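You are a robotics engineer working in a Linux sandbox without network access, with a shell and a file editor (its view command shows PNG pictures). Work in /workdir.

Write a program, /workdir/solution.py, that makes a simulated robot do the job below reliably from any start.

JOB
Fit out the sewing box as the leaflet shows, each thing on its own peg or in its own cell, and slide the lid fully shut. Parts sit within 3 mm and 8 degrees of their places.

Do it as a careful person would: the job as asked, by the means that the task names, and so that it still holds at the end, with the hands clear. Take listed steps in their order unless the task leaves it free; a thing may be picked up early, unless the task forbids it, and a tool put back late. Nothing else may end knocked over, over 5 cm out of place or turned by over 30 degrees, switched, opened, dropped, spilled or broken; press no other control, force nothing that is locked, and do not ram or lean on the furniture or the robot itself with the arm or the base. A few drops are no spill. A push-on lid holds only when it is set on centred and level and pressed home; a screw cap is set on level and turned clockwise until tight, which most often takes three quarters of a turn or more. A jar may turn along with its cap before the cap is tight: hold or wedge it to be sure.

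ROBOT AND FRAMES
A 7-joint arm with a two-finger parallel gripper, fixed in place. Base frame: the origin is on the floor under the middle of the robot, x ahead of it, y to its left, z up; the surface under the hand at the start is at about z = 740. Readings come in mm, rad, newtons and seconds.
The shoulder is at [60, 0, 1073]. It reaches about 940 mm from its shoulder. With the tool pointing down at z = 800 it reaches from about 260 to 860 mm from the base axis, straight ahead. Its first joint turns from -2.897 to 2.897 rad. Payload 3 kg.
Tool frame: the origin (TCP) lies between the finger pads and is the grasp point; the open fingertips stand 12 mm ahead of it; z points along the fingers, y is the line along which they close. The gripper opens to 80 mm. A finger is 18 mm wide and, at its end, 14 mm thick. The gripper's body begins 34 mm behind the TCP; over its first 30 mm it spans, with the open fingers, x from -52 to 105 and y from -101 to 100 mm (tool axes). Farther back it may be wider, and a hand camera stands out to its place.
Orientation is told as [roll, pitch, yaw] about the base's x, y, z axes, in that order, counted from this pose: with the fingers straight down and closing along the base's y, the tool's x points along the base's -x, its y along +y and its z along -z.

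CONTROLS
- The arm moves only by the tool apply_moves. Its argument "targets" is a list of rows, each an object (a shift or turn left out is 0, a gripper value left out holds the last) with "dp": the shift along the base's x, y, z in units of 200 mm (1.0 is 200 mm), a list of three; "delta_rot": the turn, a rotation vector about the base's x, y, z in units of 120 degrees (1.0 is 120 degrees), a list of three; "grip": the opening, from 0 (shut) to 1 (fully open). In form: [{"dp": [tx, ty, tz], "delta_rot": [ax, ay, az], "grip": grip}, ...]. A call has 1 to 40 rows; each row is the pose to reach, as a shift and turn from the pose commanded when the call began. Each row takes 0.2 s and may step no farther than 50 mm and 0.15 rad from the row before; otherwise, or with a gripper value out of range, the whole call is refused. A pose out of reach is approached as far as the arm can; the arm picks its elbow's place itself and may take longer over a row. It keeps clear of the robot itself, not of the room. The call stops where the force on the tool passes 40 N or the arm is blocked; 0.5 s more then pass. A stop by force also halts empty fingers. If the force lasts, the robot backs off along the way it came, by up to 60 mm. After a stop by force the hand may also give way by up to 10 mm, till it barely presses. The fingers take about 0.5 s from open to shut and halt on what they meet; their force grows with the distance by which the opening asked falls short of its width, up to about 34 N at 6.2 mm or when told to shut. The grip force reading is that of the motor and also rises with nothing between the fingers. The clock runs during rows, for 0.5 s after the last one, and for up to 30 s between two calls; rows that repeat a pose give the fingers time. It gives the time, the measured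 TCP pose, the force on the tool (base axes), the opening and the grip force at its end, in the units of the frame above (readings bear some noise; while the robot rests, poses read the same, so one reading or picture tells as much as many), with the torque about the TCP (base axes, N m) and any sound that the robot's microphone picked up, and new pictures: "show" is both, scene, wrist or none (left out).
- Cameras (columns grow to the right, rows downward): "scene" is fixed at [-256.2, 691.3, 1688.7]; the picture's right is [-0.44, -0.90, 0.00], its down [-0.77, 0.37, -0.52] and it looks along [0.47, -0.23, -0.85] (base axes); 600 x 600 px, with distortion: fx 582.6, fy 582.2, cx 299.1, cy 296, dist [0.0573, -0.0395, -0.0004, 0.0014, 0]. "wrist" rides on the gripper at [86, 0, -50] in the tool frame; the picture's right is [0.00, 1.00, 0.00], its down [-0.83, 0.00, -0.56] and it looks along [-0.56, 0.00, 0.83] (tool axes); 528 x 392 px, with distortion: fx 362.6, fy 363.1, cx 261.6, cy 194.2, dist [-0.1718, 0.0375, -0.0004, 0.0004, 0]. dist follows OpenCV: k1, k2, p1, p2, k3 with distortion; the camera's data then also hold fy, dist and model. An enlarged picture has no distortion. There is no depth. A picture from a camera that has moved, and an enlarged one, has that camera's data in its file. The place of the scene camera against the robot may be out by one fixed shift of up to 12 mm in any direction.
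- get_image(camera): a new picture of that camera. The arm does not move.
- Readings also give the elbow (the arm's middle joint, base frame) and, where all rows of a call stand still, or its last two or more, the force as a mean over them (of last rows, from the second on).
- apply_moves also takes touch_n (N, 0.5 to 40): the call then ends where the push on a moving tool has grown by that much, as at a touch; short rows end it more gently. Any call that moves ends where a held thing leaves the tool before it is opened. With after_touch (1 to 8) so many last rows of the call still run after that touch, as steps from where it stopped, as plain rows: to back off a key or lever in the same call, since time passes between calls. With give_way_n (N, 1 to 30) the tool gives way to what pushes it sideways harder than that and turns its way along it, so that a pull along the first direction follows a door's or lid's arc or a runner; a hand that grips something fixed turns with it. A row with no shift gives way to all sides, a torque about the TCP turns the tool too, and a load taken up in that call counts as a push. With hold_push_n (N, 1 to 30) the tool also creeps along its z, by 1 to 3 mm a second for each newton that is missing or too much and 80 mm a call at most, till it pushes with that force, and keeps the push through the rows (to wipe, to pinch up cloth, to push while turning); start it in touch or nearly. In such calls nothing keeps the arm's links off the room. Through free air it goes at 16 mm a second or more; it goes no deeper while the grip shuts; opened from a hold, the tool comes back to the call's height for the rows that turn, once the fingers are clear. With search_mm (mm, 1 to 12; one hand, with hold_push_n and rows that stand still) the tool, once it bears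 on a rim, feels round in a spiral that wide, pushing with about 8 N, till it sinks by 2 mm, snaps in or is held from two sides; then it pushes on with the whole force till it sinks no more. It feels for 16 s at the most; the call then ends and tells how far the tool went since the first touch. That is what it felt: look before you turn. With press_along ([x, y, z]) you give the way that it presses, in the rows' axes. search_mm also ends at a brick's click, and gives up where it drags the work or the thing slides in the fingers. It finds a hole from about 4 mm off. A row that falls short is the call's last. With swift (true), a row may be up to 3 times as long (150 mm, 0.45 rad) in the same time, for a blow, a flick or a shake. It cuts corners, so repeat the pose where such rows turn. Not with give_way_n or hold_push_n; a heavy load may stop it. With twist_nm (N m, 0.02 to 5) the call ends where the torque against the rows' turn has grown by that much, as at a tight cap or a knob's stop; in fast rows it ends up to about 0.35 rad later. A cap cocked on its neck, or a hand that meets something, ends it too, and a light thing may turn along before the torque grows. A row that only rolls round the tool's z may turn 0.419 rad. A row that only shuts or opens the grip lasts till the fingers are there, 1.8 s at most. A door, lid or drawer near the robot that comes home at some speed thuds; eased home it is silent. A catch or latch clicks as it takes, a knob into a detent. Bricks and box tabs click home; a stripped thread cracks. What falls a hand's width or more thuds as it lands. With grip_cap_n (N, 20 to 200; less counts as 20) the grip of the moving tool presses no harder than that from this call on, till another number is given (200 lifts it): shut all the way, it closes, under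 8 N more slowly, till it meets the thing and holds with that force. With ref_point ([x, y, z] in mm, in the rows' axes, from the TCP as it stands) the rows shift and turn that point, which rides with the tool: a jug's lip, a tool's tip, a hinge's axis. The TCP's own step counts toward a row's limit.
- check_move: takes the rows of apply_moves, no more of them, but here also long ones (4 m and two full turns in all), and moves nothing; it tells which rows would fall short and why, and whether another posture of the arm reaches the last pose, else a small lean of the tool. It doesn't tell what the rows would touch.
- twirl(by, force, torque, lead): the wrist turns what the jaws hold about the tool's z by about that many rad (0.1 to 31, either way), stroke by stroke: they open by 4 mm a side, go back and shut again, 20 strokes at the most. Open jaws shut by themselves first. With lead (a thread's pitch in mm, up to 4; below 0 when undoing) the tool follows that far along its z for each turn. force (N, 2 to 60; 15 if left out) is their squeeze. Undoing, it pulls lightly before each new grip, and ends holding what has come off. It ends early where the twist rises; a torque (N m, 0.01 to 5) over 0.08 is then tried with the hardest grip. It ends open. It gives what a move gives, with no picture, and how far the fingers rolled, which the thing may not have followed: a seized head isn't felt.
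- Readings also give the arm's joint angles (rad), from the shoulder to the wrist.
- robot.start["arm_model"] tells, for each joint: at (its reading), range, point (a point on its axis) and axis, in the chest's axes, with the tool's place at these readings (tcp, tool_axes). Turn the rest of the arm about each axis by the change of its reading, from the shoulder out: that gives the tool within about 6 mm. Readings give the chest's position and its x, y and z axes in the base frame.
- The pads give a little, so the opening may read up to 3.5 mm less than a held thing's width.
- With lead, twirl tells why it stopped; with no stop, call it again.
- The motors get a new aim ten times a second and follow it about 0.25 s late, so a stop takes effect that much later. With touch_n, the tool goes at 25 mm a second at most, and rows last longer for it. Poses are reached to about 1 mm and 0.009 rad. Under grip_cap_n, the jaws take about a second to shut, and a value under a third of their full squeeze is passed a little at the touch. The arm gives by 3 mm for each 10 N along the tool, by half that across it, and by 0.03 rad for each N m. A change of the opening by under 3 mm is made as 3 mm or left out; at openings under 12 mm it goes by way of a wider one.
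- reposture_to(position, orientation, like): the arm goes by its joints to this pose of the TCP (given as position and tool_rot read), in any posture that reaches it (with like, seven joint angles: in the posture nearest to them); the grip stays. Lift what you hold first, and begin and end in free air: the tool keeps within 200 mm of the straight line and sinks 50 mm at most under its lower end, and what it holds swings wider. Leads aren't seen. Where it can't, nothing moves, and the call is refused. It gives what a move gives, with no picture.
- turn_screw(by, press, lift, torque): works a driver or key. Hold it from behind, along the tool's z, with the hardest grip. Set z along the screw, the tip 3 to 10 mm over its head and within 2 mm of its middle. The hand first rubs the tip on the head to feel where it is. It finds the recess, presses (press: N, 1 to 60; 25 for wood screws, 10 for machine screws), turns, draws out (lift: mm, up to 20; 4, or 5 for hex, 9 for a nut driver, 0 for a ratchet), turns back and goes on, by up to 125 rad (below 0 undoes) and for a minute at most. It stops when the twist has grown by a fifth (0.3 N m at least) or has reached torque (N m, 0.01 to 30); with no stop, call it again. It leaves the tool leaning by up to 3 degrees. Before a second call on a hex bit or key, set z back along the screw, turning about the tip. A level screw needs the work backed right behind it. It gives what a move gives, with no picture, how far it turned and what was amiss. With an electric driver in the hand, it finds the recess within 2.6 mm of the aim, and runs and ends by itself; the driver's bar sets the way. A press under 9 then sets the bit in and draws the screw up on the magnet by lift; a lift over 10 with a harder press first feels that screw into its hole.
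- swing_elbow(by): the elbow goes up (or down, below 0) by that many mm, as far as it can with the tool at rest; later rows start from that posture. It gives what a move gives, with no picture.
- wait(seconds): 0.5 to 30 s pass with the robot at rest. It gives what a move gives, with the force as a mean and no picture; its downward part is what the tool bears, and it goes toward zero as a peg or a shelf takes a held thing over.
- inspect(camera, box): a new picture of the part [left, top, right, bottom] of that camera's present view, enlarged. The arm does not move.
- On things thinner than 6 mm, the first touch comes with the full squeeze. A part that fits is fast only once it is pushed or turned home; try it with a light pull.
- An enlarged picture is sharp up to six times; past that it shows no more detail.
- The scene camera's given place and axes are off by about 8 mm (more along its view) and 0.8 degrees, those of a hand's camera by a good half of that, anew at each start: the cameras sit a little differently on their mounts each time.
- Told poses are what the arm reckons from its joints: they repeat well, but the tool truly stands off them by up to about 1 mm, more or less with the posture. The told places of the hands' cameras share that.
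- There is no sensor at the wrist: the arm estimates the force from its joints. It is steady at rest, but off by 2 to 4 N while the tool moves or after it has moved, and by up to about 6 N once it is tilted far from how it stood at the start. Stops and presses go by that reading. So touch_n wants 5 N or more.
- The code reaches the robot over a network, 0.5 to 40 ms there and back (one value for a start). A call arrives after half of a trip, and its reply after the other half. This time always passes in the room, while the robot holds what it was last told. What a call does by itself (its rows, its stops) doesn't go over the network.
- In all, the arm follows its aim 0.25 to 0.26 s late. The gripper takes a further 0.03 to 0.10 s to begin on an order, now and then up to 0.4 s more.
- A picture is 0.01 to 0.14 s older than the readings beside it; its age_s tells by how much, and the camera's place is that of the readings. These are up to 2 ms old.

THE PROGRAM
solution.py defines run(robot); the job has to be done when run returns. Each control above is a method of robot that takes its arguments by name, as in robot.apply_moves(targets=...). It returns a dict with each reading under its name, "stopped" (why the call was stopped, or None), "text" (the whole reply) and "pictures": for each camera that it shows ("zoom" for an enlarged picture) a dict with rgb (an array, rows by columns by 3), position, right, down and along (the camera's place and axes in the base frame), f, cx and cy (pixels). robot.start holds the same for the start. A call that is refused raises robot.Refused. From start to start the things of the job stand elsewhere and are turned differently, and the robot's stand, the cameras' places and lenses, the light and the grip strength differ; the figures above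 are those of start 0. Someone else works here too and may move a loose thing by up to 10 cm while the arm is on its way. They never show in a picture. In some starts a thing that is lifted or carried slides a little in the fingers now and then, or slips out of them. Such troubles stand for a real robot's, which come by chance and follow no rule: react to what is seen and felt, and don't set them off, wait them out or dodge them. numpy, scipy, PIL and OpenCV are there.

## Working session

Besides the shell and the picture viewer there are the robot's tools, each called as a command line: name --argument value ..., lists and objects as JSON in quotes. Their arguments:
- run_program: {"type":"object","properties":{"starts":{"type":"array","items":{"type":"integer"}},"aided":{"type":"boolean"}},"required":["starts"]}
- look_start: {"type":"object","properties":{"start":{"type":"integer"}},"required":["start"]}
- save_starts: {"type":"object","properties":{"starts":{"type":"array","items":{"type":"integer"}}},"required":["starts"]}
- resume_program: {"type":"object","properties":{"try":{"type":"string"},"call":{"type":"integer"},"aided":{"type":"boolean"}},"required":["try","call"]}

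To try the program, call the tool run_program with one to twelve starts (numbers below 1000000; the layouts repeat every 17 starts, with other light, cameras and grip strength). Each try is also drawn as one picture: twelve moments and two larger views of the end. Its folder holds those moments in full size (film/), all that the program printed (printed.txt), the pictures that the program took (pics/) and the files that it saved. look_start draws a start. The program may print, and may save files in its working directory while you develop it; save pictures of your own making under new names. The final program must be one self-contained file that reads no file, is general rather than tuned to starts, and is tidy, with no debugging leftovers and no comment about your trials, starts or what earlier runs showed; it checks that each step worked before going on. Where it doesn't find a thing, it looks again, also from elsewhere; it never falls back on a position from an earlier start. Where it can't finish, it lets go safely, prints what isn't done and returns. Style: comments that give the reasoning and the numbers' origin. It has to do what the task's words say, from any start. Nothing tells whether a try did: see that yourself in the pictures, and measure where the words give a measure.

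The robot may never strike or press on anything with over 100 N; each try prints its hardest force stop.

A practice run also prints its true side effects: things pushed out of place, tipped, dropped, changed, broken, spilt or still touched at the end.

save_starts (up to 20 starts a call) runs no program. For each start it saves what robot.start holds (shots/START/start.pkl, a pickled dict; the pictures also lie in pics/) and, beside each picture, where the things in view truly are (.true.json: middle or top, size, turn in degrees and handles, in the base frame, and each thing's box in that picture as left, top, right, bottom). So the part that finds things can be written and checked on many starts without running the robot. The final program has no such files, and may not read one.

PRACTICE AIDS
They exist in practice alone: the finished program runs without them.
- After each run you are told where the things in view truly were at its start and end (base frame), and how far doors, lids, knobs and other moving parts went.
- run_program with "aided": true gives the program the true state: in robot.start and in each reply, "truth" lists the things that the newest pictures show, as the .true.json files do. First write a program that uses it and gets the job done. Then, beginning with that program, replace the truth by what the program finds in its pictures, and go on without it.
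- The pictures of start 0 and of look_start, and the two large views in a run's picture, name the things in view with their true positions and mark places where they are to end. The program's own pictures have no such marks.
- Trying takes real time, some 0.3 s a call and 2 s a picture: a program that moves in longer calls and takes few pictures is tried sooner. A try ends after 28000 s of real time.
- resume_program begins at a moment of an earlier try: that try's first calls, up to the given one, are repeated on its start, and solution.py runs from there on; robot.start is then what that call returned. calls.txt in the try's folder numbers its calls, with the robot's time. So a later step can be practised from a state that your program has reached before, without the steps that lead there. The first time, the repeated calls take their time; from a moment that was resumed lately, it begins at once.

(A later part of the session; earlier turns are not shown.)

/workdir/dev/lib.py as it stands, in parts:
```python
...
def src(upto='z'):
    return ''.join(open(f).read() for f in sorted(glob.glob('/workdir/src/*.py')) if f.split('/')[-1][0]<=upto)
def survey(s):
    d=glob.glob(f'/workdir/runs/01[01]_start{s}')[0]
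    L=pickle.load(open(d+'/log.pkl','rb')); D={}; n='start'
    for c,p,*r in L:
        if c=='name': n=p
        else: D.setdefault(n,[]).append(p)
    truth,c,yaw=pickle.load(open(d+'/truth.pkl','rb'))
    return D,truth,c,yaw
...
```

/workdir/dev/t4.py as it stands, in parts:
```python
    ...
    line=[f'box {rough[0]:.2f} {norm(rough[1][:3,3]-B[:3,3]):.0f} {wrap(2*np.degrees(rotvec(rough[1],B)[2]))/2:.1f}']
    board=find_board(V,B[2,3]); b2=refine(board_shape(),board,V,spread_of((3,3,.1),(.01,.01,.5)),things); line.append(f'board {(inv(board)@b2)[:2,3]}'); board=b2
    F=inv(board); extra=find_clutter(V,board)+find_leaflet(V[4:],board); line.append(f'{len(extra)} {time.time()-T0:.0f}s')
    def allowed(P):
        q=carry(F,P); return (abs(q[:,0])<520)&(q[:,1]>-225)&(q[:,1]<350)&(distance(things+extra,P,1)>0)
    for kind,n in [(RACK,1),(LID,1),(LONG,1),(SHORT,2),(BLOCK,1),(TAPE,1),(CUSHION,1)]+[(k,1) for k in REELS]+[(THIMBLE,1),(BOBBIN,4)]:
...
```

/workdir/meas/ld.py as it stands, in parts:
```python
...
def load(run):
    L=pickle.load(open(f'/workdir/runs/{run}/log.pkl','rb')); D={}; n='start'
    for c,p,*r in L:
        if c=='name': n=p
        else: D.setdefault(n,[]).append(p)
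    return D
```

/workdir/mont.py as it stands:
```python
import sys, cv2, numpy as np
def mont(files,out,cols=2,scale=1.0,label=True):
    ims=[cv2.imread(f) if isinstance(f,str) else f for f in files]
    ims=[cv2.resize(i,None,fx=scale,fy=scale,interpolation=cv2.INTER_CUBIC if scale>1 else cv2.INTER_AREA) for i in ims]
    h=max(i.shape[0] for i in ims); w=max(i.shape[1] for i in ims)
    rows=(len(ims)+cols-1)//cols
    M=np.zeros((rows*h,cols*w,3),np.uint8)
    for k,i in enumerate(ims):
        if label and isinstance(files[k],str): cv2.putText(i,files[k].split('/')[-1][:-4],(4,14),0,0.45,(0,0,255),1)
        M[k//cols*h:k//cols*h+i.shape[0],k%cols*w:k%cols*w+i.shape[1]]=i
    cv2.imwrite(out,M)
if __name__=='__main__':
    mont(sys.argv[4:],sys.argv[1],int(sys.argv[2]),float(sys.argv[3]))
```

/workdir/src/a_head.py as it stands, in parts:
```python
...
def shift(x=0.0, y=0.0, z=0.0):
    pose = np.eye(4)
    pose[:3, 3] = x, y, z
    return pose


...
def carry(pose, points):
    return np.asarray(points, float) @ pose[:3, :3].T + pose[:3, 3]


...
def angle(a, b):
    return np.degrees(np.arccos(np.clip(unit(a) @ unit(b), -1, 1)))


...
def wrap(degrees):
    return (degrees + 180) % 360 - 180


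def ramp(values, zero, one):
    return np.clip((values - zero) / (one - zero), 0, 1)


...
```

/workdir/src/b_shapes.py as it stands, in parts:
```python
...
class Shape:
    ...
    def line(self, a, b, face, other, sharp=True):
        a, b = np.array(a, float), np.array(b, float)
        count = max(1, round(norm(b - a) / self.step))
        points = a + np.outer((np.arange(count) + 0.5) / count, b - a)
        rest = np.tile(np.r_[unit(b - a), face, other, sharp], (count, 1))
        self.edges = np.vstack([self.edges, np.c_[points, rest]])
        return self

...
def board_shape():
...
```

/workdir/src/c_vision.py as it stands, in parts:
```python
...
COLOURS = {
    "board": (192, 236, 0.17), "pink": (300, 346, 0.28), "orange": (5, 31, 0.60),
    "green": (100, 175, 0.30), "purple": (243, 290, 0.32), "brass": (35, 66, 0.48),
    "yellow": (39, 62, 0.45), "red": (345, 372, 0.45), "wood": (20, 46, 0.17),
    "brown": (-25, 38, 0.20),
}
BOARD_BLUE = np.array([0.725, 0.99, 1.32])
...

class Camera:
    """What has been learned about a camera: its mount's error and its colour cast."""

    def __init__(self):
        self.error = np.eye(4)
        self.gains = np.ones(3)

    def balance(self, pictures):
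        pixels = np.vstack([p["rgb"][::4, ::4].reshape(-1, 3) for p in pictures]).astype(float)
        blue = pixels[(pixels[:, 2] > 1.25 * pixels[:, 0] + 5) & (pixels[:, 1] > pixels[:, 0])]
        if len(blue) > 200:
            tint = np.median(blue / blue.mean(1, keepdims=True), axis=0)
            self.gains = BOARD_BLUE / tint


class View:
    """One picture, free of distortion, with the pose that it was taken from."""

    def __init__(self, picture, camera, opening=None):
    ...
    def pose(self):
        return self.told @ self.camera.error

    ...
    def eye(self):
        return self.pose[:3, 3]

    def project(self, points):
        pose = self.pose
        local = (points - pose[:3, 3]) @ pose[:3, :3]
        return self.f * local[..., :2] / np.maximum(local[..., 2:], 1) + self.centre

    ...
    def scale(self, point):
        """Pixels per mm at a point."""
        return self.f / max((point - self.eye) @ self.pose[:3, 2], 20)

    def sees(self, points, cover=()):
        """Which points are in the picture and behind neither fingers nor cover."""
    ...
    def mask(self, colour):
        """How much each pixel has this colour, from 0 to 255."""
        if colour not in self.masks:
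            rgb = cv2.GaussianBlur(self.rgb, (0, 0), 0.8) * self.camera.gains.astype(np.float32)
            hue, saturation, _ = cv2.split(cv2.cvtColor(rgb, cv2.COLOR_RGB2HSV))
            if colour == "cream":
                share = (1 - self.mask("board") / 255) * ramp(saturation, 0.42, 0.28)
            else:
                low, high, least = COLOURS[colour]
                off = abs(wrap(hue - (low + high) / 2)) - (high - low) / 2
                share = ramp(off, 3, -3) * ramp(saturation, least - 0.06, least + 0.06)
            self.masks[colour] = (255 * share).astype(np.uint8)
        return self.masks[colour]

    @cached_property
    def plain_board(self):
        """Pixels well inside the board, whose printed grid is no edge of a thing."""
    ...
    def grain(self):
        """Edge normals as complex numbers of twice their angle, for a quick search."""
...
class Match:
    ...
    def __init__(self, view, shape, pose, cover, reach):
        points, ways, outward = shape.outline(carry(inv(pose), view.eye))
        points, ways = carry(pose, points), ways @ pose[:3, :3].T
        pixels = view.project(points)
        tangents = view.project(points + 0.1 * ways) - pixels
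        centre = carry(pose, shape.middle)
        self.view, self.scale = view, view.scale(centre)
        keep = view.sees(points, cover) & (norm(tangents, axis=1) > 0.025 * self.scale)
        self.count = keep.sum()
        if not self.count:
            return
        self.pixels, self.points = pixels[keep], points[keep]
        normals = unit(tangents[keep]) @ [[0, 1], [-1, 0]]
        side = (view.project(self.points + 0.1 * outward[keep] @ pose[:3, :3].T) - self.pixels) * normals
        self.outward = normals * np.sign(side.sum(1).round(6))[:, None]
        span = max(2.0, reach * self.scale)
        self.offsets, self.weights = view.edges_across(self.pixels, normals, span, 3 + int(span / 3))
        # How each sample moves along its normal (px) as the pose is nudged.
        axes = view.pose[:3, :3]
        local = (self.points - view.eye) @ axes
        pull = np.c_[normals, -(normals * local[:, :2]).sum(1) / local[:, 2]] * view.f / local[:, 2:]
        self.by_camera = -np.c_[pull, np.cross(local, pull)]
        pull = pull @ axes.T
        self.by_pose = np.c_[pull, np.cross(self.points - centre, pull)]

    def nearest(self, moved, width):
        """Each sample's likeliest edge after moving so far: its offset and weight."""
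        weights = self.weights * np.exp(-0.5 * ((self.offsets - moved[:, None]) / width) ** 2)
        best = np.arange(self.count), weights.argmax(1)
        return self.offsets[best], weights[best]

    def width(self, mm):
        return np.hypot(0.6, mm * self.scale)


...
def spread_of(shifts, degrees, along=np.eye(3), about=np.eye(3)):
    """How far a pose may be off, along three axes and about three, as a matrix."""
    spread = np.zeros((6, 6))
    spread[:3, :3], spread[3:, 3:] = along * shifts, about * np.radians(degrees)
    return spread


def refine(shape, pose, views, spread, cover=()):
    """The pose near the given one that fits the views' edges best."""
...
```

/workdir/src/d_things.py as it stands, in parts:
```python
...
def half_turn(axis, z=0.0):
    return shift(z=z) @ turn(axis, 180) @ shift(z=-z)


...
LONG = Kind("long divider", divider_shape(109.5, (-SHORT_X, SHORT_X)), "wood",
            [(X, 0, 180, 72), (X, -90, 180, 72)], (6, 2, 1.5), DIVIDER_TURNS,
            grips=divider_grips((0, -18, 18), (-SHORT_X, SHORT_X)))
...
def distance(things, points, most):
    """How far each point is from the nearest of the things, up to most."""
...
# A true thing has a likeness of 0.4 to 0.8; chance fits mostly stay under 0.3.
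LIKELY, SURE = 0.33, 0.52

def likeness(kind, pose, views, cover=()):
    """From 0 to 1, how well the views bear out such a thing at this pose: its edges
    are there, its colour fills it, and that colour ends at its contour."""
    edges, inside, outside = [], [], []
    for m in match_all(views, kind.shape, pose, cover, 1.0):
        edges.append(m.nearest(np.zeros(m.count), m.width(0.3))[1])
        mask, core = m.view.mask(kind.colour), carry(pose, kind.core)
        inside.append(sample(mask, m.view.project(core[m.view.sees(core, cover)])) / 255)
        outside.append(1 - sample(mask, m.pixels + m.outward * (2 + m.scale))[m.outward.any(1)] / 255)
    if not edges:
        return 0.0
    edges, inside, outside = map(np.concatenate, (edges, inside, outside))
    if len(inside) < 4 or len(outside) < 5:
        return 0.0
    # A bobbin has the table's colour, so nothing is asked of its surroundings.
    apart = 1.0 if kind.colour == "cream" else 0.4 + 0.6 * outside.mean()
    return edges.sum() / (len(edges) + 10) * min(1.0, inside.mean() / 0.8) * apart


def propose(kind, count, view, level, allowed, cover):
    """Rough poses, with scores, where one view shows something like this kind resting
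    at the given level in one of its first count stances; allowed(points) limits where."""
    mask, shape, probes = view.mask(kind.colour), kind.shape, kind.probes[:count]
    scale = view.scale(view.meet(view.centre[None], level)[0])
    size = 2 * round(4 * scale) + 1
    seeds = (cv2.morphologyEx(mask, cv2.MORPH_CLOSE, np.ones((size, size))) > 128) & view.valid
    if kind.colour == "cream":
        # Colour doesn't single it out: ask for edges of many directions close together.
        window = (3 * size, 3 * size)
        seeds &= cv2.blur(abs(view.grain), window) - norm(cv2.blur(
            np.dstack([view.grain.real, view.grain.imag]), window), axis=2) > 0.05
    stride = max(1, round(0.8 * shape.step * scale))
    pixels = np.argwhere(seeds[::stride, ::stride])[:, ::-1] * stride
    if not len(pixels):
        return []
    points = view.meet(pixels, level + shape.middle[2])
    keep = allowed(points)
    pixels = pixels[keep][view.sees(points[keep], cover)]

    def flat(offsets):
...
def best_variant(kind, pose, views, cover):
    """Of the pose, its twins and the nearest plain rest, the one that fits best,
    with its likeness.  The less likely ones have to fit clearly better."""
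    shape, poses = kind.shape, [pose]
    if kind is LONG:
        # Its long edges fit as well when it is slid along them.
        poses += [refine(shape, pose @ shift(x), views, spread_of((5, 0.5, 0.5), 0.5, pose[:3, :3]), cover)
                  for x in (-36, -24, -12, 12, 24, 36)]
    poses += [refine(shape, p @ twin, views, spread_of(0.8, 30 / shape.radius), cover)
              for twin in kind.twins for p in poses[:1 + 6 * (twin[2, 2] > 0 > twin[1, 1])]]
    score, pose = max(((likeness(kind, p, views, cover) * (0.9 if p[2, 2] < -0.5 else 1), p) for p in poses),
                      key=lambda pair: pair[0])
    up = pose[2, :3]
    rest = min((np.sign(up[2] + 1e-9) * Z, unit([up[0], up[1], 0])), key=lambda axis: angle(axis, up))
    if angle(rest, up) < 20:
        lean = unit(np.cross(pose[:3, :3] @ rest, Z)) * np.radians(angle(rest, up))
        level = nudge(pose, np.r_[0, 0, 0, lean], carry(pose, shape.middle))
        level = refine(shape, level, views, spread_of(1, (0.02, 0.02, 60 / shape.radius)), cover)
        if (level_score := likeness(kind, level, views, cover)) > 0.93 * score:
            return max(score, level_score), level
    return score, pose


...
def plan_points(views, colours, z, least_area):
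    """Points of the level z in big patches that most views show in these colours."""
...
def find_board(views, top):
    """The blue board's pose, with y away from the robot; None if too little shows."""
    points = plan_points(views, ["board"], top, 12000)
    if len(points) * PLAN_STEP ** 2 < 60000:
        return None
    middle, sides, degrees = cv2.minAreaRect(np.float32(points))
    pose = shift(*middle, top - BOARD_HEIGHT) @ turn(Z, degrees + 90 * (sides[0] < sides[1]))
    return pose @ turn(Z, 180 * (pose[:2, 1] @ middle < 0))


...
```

View /workdir/v/a.png

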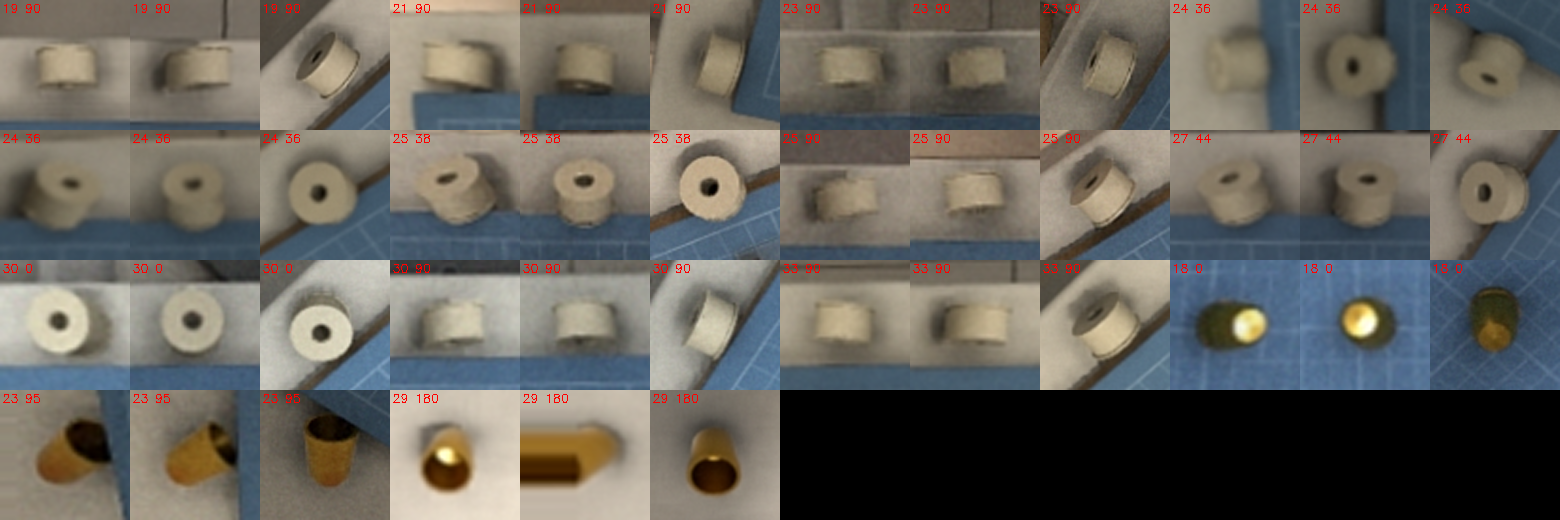

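```bash
cd /workdir/dev; cat > t8.py <<'E'
from lib import *
exec(src('d'))
cal=pickle.load(open('cal.pkl','rb')); ims=[]
for s in (19,21,23,24,25,27,30,33):
    D,truth,c,yaw=survey(s); cam=Camera(); cam.balance(D['survey']); cam.error,B=cal[s]
    V=[View(p,cam,80) for p in D['survey']]
    t=min([t for t in truth if t['name']=='cream bobbin'],key=lambda t:t['foot_top_z'][0]-t['tilt']/100); p=np.array(t['centre'])
    v=max([v for v in V if v.sees(p[None])[0]],key=lambda v:v.scale(p))
    rgb=cv2.GaussianBlur(v.rgb*cam.gains.astype(np.float32),(0,0),1.2); w=(rgb[...,0]+rgb[...,1]-2*rgb[...,2])/(rgb.sum(2)+10)
    u=np.rint(v.project(p)).astype(int); pale=(abs(w)<.3)&(v.mask('board')<10)&v.valid&(rgb.mean(2)>70)
    print(s,np.percentile(w[u[1]-3:u[1]+4,u[0]-5:u[0]+6],(10,50,90)),np.percentile(w[u[1]-3:u[1]+4,u[0]+15:u[0]+45],(10,50,90)),np.percentile(w[u[1]-3:u[1]+4,u[0]-45:u[0]-15],(10,50,90)),np.percentile(w[pale],(10,30,50,90)))
    ims.append(cv2.cvtColor(np.uint8(np.clip((w-np.median(w[pale]))*1000+100,0,255)),cv2.COLOR_GRAY2BGR)[40:300])
mont(ims,'/workdir/v/a.png',3,.8)
E
OMP_NUM_THREADS=1 python3 t8.py
```

```text
19 [0.06 0.07 0.08] [0.   0.   0.01] [0.   0.   0.01] [-0.03  0.    0.01  0.06]Traceback (most recent call last):
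  File "/workdir/dev/t8.py", line 11, in <module>
    print(s,np.percentile(w[u[1]-3:u[1]+4,u[0]-5:u[0]+6],(10,50,90)),np.percentile(w[u[1]-3:u[1]+4,u[0]+15:u[0]+45],(10,50,90)),np.percentile(w[u[1]-3:u[1]+4,u[0]-45:u[0]-15],(10,50,90)),np.percentile(w[pale],(10,30,50,90)))
                                                                                                                                ~~~~~~~~~~~~~^^^^^^^^^^^^^^^^^^^^^^^^^^^^^^^^^^^^^^^^^^^^^
    return _quantile_unchecked(
        a, q, axis, out, overwrite_input, method, keepdims, weights)
    return _ureduce(a,
                    func=_quantile_ureduce_func,
    ...<5 lines>...
                    overwrite_input=overwrite_input,
                    method=method)
    r = func(a, **kwargs)
    result = _quantile(arr,
                       quantiles=q,
    ...<2 lines>...
                       out=out,
                       weights=wgt)
    slices_having_nans = np.isnan(arr[-1, ...])
                                  ~~~^^^^^^^^^
IndexError: index -1 is out of bounds for axis 0 with size 0
```

View /workdir/v/a.png

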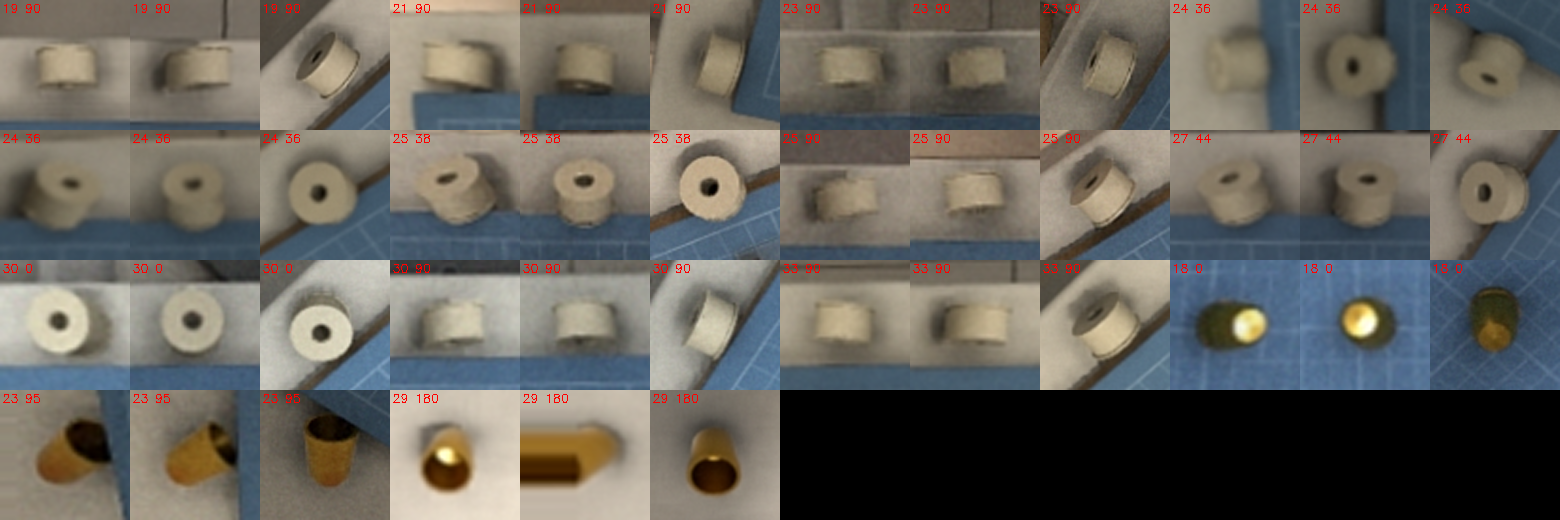

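```bash
cd /workdir/dev; python3 - <<'E'
s=open('t8.py').read()
s=s.replace(",np.percentile(w[u[1]-3:u[1]+4,u[0]-45:u[0]-15],(10,50,90))","").replace("if v.sees(p[None])[0]]","if v.sees(p[None])[0] and abs(v.project(p)[0]-300)<230]").replace("print(s,","print(s,100*").replace("90)),np.p","90)),100*np.p")
s=s.replace("    ims.append","    print('   on mat',[round(100*w[tuple(np.rint(v.project(np.array(q['centre'])+[5,0,5])).astype(int)[::-1])]) for q in truth if q['name']=='cream bobbin' and v.sees(np.array([q['centre']]))[0]])\n    ims.append")
open('t8.py','w').write(s)
E
OMP_NUM_THREADS=1 python3 t8.py 2>&1 | tail -20
```

```text
19 [6.44 6.9  7.86] [0.03 0.26 0.95] [-2.79  0.21  0.91  6.2 ]
   on mat [6, 7, 8, 6]
21 [7.25 7.69 8.87] [0.51 0.76 1.01] [-0.65  0.6   1.19  4.4 ]
   on mat [5, 8, 8]
23 [6.89 7.39 8.18] [1.05 1.7  2.52] [-1.87  0.94  1.63  5.54]
   on mat [8, 9, 8, 8]
24 [ 8.57  9.77 13.39] [-29.62 -28.75 -27.18] [0.64 1.81 2.14 6.79]
   on mat [10, 7, 4, 7]
25 [6.84 7.81 9.16] [-0.22  0.03  0.27] [-0.64  0.63  1.45  6.17]
   on mat [8, 5, 8]
27 [7.22 7.74 8.26] [0.46 0.75 1.01] [-4.34 -0.18  0.37  7.57]
   on mat [8, 7, 7, 7]
30 [5.15 5.48 6.03] [-1.57 -1.2  -0.9 ] [-2.42 -1.   -0.53  0.42]
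   on mat [5, 6, 6, 3]
33 [5.62 5.87 6.51] [-0.81 -0.64  0.02] [-1.13 -0.13  0.33  2.36]
   on mat [6, 6, 6, 5]
```

```bash
cd /workdir; cat > dev/sub.py <<'E'
def sub(f,a,b):
    f='/workdir/src/'+f if '/' not in f else f
    s=open(f).read(); assert s.count(a)==1,(f,a,s.count(a)); open(f,'w').write(s.replace(a,b))
E
cd dev; python3 - <<'E'
from sub import sub
f='c_vision.py'
sub(f,'''"brass": (35, 66, 0.48),''','''"brass": (20, 100, 0.35),''')
sub(f,'''    "brown": (-25, 38, 0.20),''','''    "brown": (-25, 38, 0.20), "deep blue": (195, 230, 0.30),''')
sub(f,'''            if colour == "cream":
                share = (1 - self.mask("board") / 255) * ramp(saturation, 0.42, 0.28)
            else:
                low, high, least = COLOURS[colour]
                off = abs(wrap(hue - (low + high) / 2)) - (high - low) / 2
                share = ramp(off, 3, -3) * ramp(saturation, least - 0.06, least + 0.06)
''','''            if colour == "cream":
                # A bobbin is about 0.07 warmer than the table, wood 0.3 or more.
                warmer = warmth(rgb) - self.camera.table_warmth
                share = ramp(warmer, 0.015, 0.04) * ramp(warmer, 0.27, 0.2)
            else:
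                low, high, least = COLOURS[colour]
                off = abs(wrap(hue - (low + high) / 2)) - (high - low) / 2
                share = ramp(off, 3, -3) * ramp(saturation, least - 0.06, least + 0.06)
            if colour == "brass":
                share = np.maximum(share, self.rgb[..., 1] > 235)       # it mirrors the lamps
''')
sub(f,'''        self.gains = np.ones(3)
''','''        self.gains = np.ones(3)
        self.table_warmth = 0.0
''')
sub(f,'''            self.gains = BOARD_BLUE / tint
''','''            self.gains = BOARD_BLUE / tint
        pixels *= self.gains
        pale = warmth(pixels[pixels.mean(1) > 80])
        if (abs(pale) < 0.06).sum() > 200:
            self.table_warmth = np.median(pale[abs(pale) < 0.06])
''')
sub(f,'''class Camera:''','''def warmth(rgb):
    return (rgb[..., 0] + rgb[..., 1] - 2 * rgb[..., 2]) / (rgb[..., 0] + rgb[..., 1] + rgb[..., 2] + 10)


class Camera:''')
sub(f,'''        self.outward = normals''','''        self.normals = normals
        self.outward = normals''')
f='d_things.py'
sub(f,'''    seeds = (cv2.morphologyEx(mask, cv2.MORPH_CLOSE, np.ones((size, size))) > 128) & view.valid
    if kind.colour == "cream":
        # Colour doesn't single it out: ask for edges of many directions close together.
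        window = (3 * size, 3 * size)
        seeds &= cv2.blur(abs(view.grain), window) - norm(cv2.blur(
            np.dstack([view.grain.real, view.grain.imag]), window), axis=2) > 0.05
''','''    seeds = cv2.morphologyEx(mask, cv2.MORPH_OPEN, np.ones((3, 3)))
    seeds = (cv2.morphologyEx(seeds, cv2.MORPH_CLOSE, np.ones((size, size))) > 128) & view.valid
''')
sub(f,'''        edges.append(m.nearest(np.zeros(m.count), m.width(0.3))[1])
''','''        # Edges of a rare direction count for more, or any two parallel lines would do.
        ways = np.rint(np.angle(m.normals @ [1, 1j]) * 4 / np.pi).astype(int) % 4
        shares = np.bincount(ways)[ways] ** -0.5
        edges.append(m.nearest(np.zeros(m.count), m.width(0.3))[1] * shares / shares.mean())
''')
sub(f,'''    # A bobbin has the table's colour, so nothing is asked of its surroundings.
    apart = 1.0 if kind.colour == "cream" else 0.4 + 0.6 * outside.mean()
    return edges.sum() / (len(edges) + 10) * min(1.0, inside.mean() / 0.8) * apart
''','''    return edges.sum() / (len(edges) + 10) * min(1.0, inside.mean() / 0.8) * (0.45 + 0.55 * outside.mean())
''')
sub(f,'''plan_points(views, ["board"], top, 12000)''','''plan_points(views, ["deep blue"], top, 12000)''')
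sub(f,'''    if kind is LONG:
        # Its long edges fit as well when it is slid along them.
        poses += [refine(shape, pose @ shift(x), views, spread_of((5, 0.5, 0.5), 0.5, pose[:3, :3]), cover)
                  for x in (-36, -24, -12, 12, 24, 36)]
    poses += [refine(shape, p @ twin, views, spread_of(0.8, 30 / shape.radius), cover)
              for twin in kind.twins for p in poses[:1 + 6 * (twin[2, 2] > 0 > twin[1, 1])]]
''','''    if kind is LONG:
        # Its long edges fit as well when it is slid along them.
        slid = [pose @ shift(x) @ ends for x in np.arange(-40, 40, 2) for ends in (np.eye(4), half_turn(Z))]
        best = max(slid, key=lambda p: likeness(kind, p, views[:2], cover))
        poses = [refine(shape, best, views, spread_of(1, (2, 0.5, 0.5), about=best[:3, :3]), cover)]
    poses += [refine(shape, poses[0] @ twin, views, spread_of(0.8, 30 / shape.radius), cover) for twin in kind.twins]
''')
sub(f,'''LIKELY, SURE = 0.33, 0.52''','''LIKELY, SURE = 0.3, 0.42''')
sub(f,'''    if angle(rest, up) < 20:''','''    if angle(rest, up) < 20:''')
s=open('t4.py').read()
s=s.replace("b2=refine(board_shape(),board,V,spread_of((3,3,.1),(.01,.01,.5)),things); line.append(f'board {(inv(board)@b2)[:2,3]}'); board=b2","line.append(f'{norm(board[:2,3]-c[:2]):.0f}')")
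s=s.replace("(distance(things+extra,P,1)>0)","(distance(things+extra,P,1)>0)&(abs(carry(inv(B),P)[:,:2])>[118,75]).any(1)")
open('t4.py','w').write(s)
E
export OMP_NUM_THREADS=1; (timeout 550 python3 t4.py 17 18 19 20 21 22 23 24 > o1.txt 2>&1 & timeout 550 python3 t4.py 25 26 27 28 29 30 31 32 33 > o2.txt 2>&1; wait); cat o1.txt o2.txt | sed 's/|box[^|]*//'
```

```text
17 36s box 0.29 1 0.5|10|2 9s|div 41|lid 58|lon 32[!d29 tilt8/0 yaw-1] 12s|sho 46 41 7s|bob 55|tap 52|pin 52|pin 61|ora 66|gre 60|pur 58|thi 60|bob 68 66 62 58
18 23s box 0.24 3 -0.1|24|2 9s|div 43|lid 65|lon 50|sho 48 47|bob 56|tap 56|pin 45[!d4 tilt10/0]|pin 62|ora 48|gre 64|pur 64|thi 63|bob 72 71 63 62
19 22s box 0.24 1 -0.0|10|2 6s|div 43|lid 68|lon 61|sho 49 48|bob 61|tap 65|pin 56|pin 60|ora 71|gre 65|pur 69|thi 71|bob 78 75 70 36(18) 5s
20 19s box 0.23 5 -0.1|25|2 7s|div 39|lid 57|lon 51|sho 47 47|bob 60|tap 61|pin 52[!d1 tilt7/0]|pin 60|ora 65|gre 57|pur 52|thi 57|bob 72 72 72 69
21 22s box 0.30 4 -0.2|15|2 6s|div 40|lid 61|lon 50|sho 52 51|bob 61|tap 59|pin 64[!d8 tilt12/0]|pin 62|ora 61|gre 69|pur 67|thi 54|bob 74 72 70 34(21) 8s
22 19s box 0.20 4 0.7|7|2 7s|div 30|lid 60|lon 44|sho 45 42|bob 62|tap 51|pin 42[!d4 tilt15/0]|pin 56|ora 47|gre 62|pur 57|thi 61[!d3 tilt6/0]|bob 70 66 63 60
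23 43s box 0.27 2 -0.1|31|2 6s|div 46|lid 65|lon 53 10s|sho 45 39(21) 8s|bob 60|tap 57|pin 59|pin 60|ora 70|gre 65|pur 63[!d3 tilt0/0]|thi 37[!d7 tilt24/95](21) 5s|bob 79 78 74 26[!d91 tilt90/0](24) 9s
24 30s box 0.26 8 -0.0|19|2 5s|div 38|lid 55|lon 44|sho 47 40(35) 9s|bob 56|tap 51|pin 45[!d3 tilt11/0]|pin 56|ora 56|gre 52|pur 49|thi 48|bob 64 63 36 24[!d6 tilt7/36](21) 7s
25 39s box 0.28 5 -0.1|18|2 9s|div 35|lid 58|lon 47|sho 48 35 6s|bob 59|tap 43|pin 40[!d3 tilt9/16]|pin 53[!d5 tilt0/0]|ora 53[!d5 tilt4/0]|gre 47[!d8 tilt85/90]|pur 51[!d5 tilt90/90]|thi 54[!d5 tilt0/0]|bob 54 51 37 26[!d215 tilt82/90](25) 9s
26 21s box 0.26 5 -0.0|18|2 7s|div 46|lid 70|lon 45[!d11 tilt0/0 yaw-0]|sho 51 46|bob 62|tap 61|pin 71[!d2 tilt7/0]|pin 61|ora 71|gre 69|pur 70|thi 73|bob 77 77 71[!d3 tilt10/0] 67
27 21s box 0.29 11 -0.0|10|2 6s|div 47|lid 63|lon 55|sho 48 46|bob 59|tap 55|pin 49|pin 60|ora 54|gre 58|pur 68|thi 59|bob 76 72 61 40(16) 4s
28 21s box 0.24 5 0.0|25|2 7s|div 36|lid 64|lon 53|sho 51 49|bob 62|tap 49|pin 48|pin 58|ora 57|gre 61|pur 52|thi 64|bob 78 71 71 65
29 21s box 0.23 6 -0.1|1|2 7s|div 39|lid 61|lon 54[!d3 tilt11/11 yaw0]|sho 51 47|bob 60|tap 55|pin 47[!d13 tilt7/21]|pin 56|ora 59|gre 63|pur 65|thi 54[!d8 tilt9/180]|bob 71 69 64 63
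30 30s box 0.18 8 -0.1|27|2 8s|div 41|lid 63|lon 49|sho 44 40 5s|bob 52[!d3 tilt0/0]|tap 50|pin 55[!d5 tilt4/0]|pin 66|ora 64|gre 67|pur 63|thi 66|bob 70 65 54 28[!d3 tilt20/90](21) 7s
31 24s box 0.27 4 0.1|7|2 6s|div 36|lid 66|lon 45|sho 48 42|bob 65|tap 39[!d1 tilt0/18](17)|pin 51[!d2 tilt0/15]|pin 61|ora 54|gre 56|pur 65|thi 61|bob 71 71 68 67
32 17s box 0.24 4 0.1|26|2 5s|div 49|lid 63|lon 55|sho 52 45|bob 57|tap 55|pin 52|pin 67|ora 69|gre 68|pur 31[!d14 tilt16/0]|thi 57|bob 81 78 77 76
33 22s box 0.26 3 1.4|14|2 6s|div 36|lid 68|lon 55|sho 49 48|bob 65|tap 40[!d1 tilt0/23]|pin 60[!d7 tilt21/0]|pin 63|ora 55|gre 62|pur 60|thi 59|bob 75 75 72 23[!d9 tilt80/90](19) 4s
```

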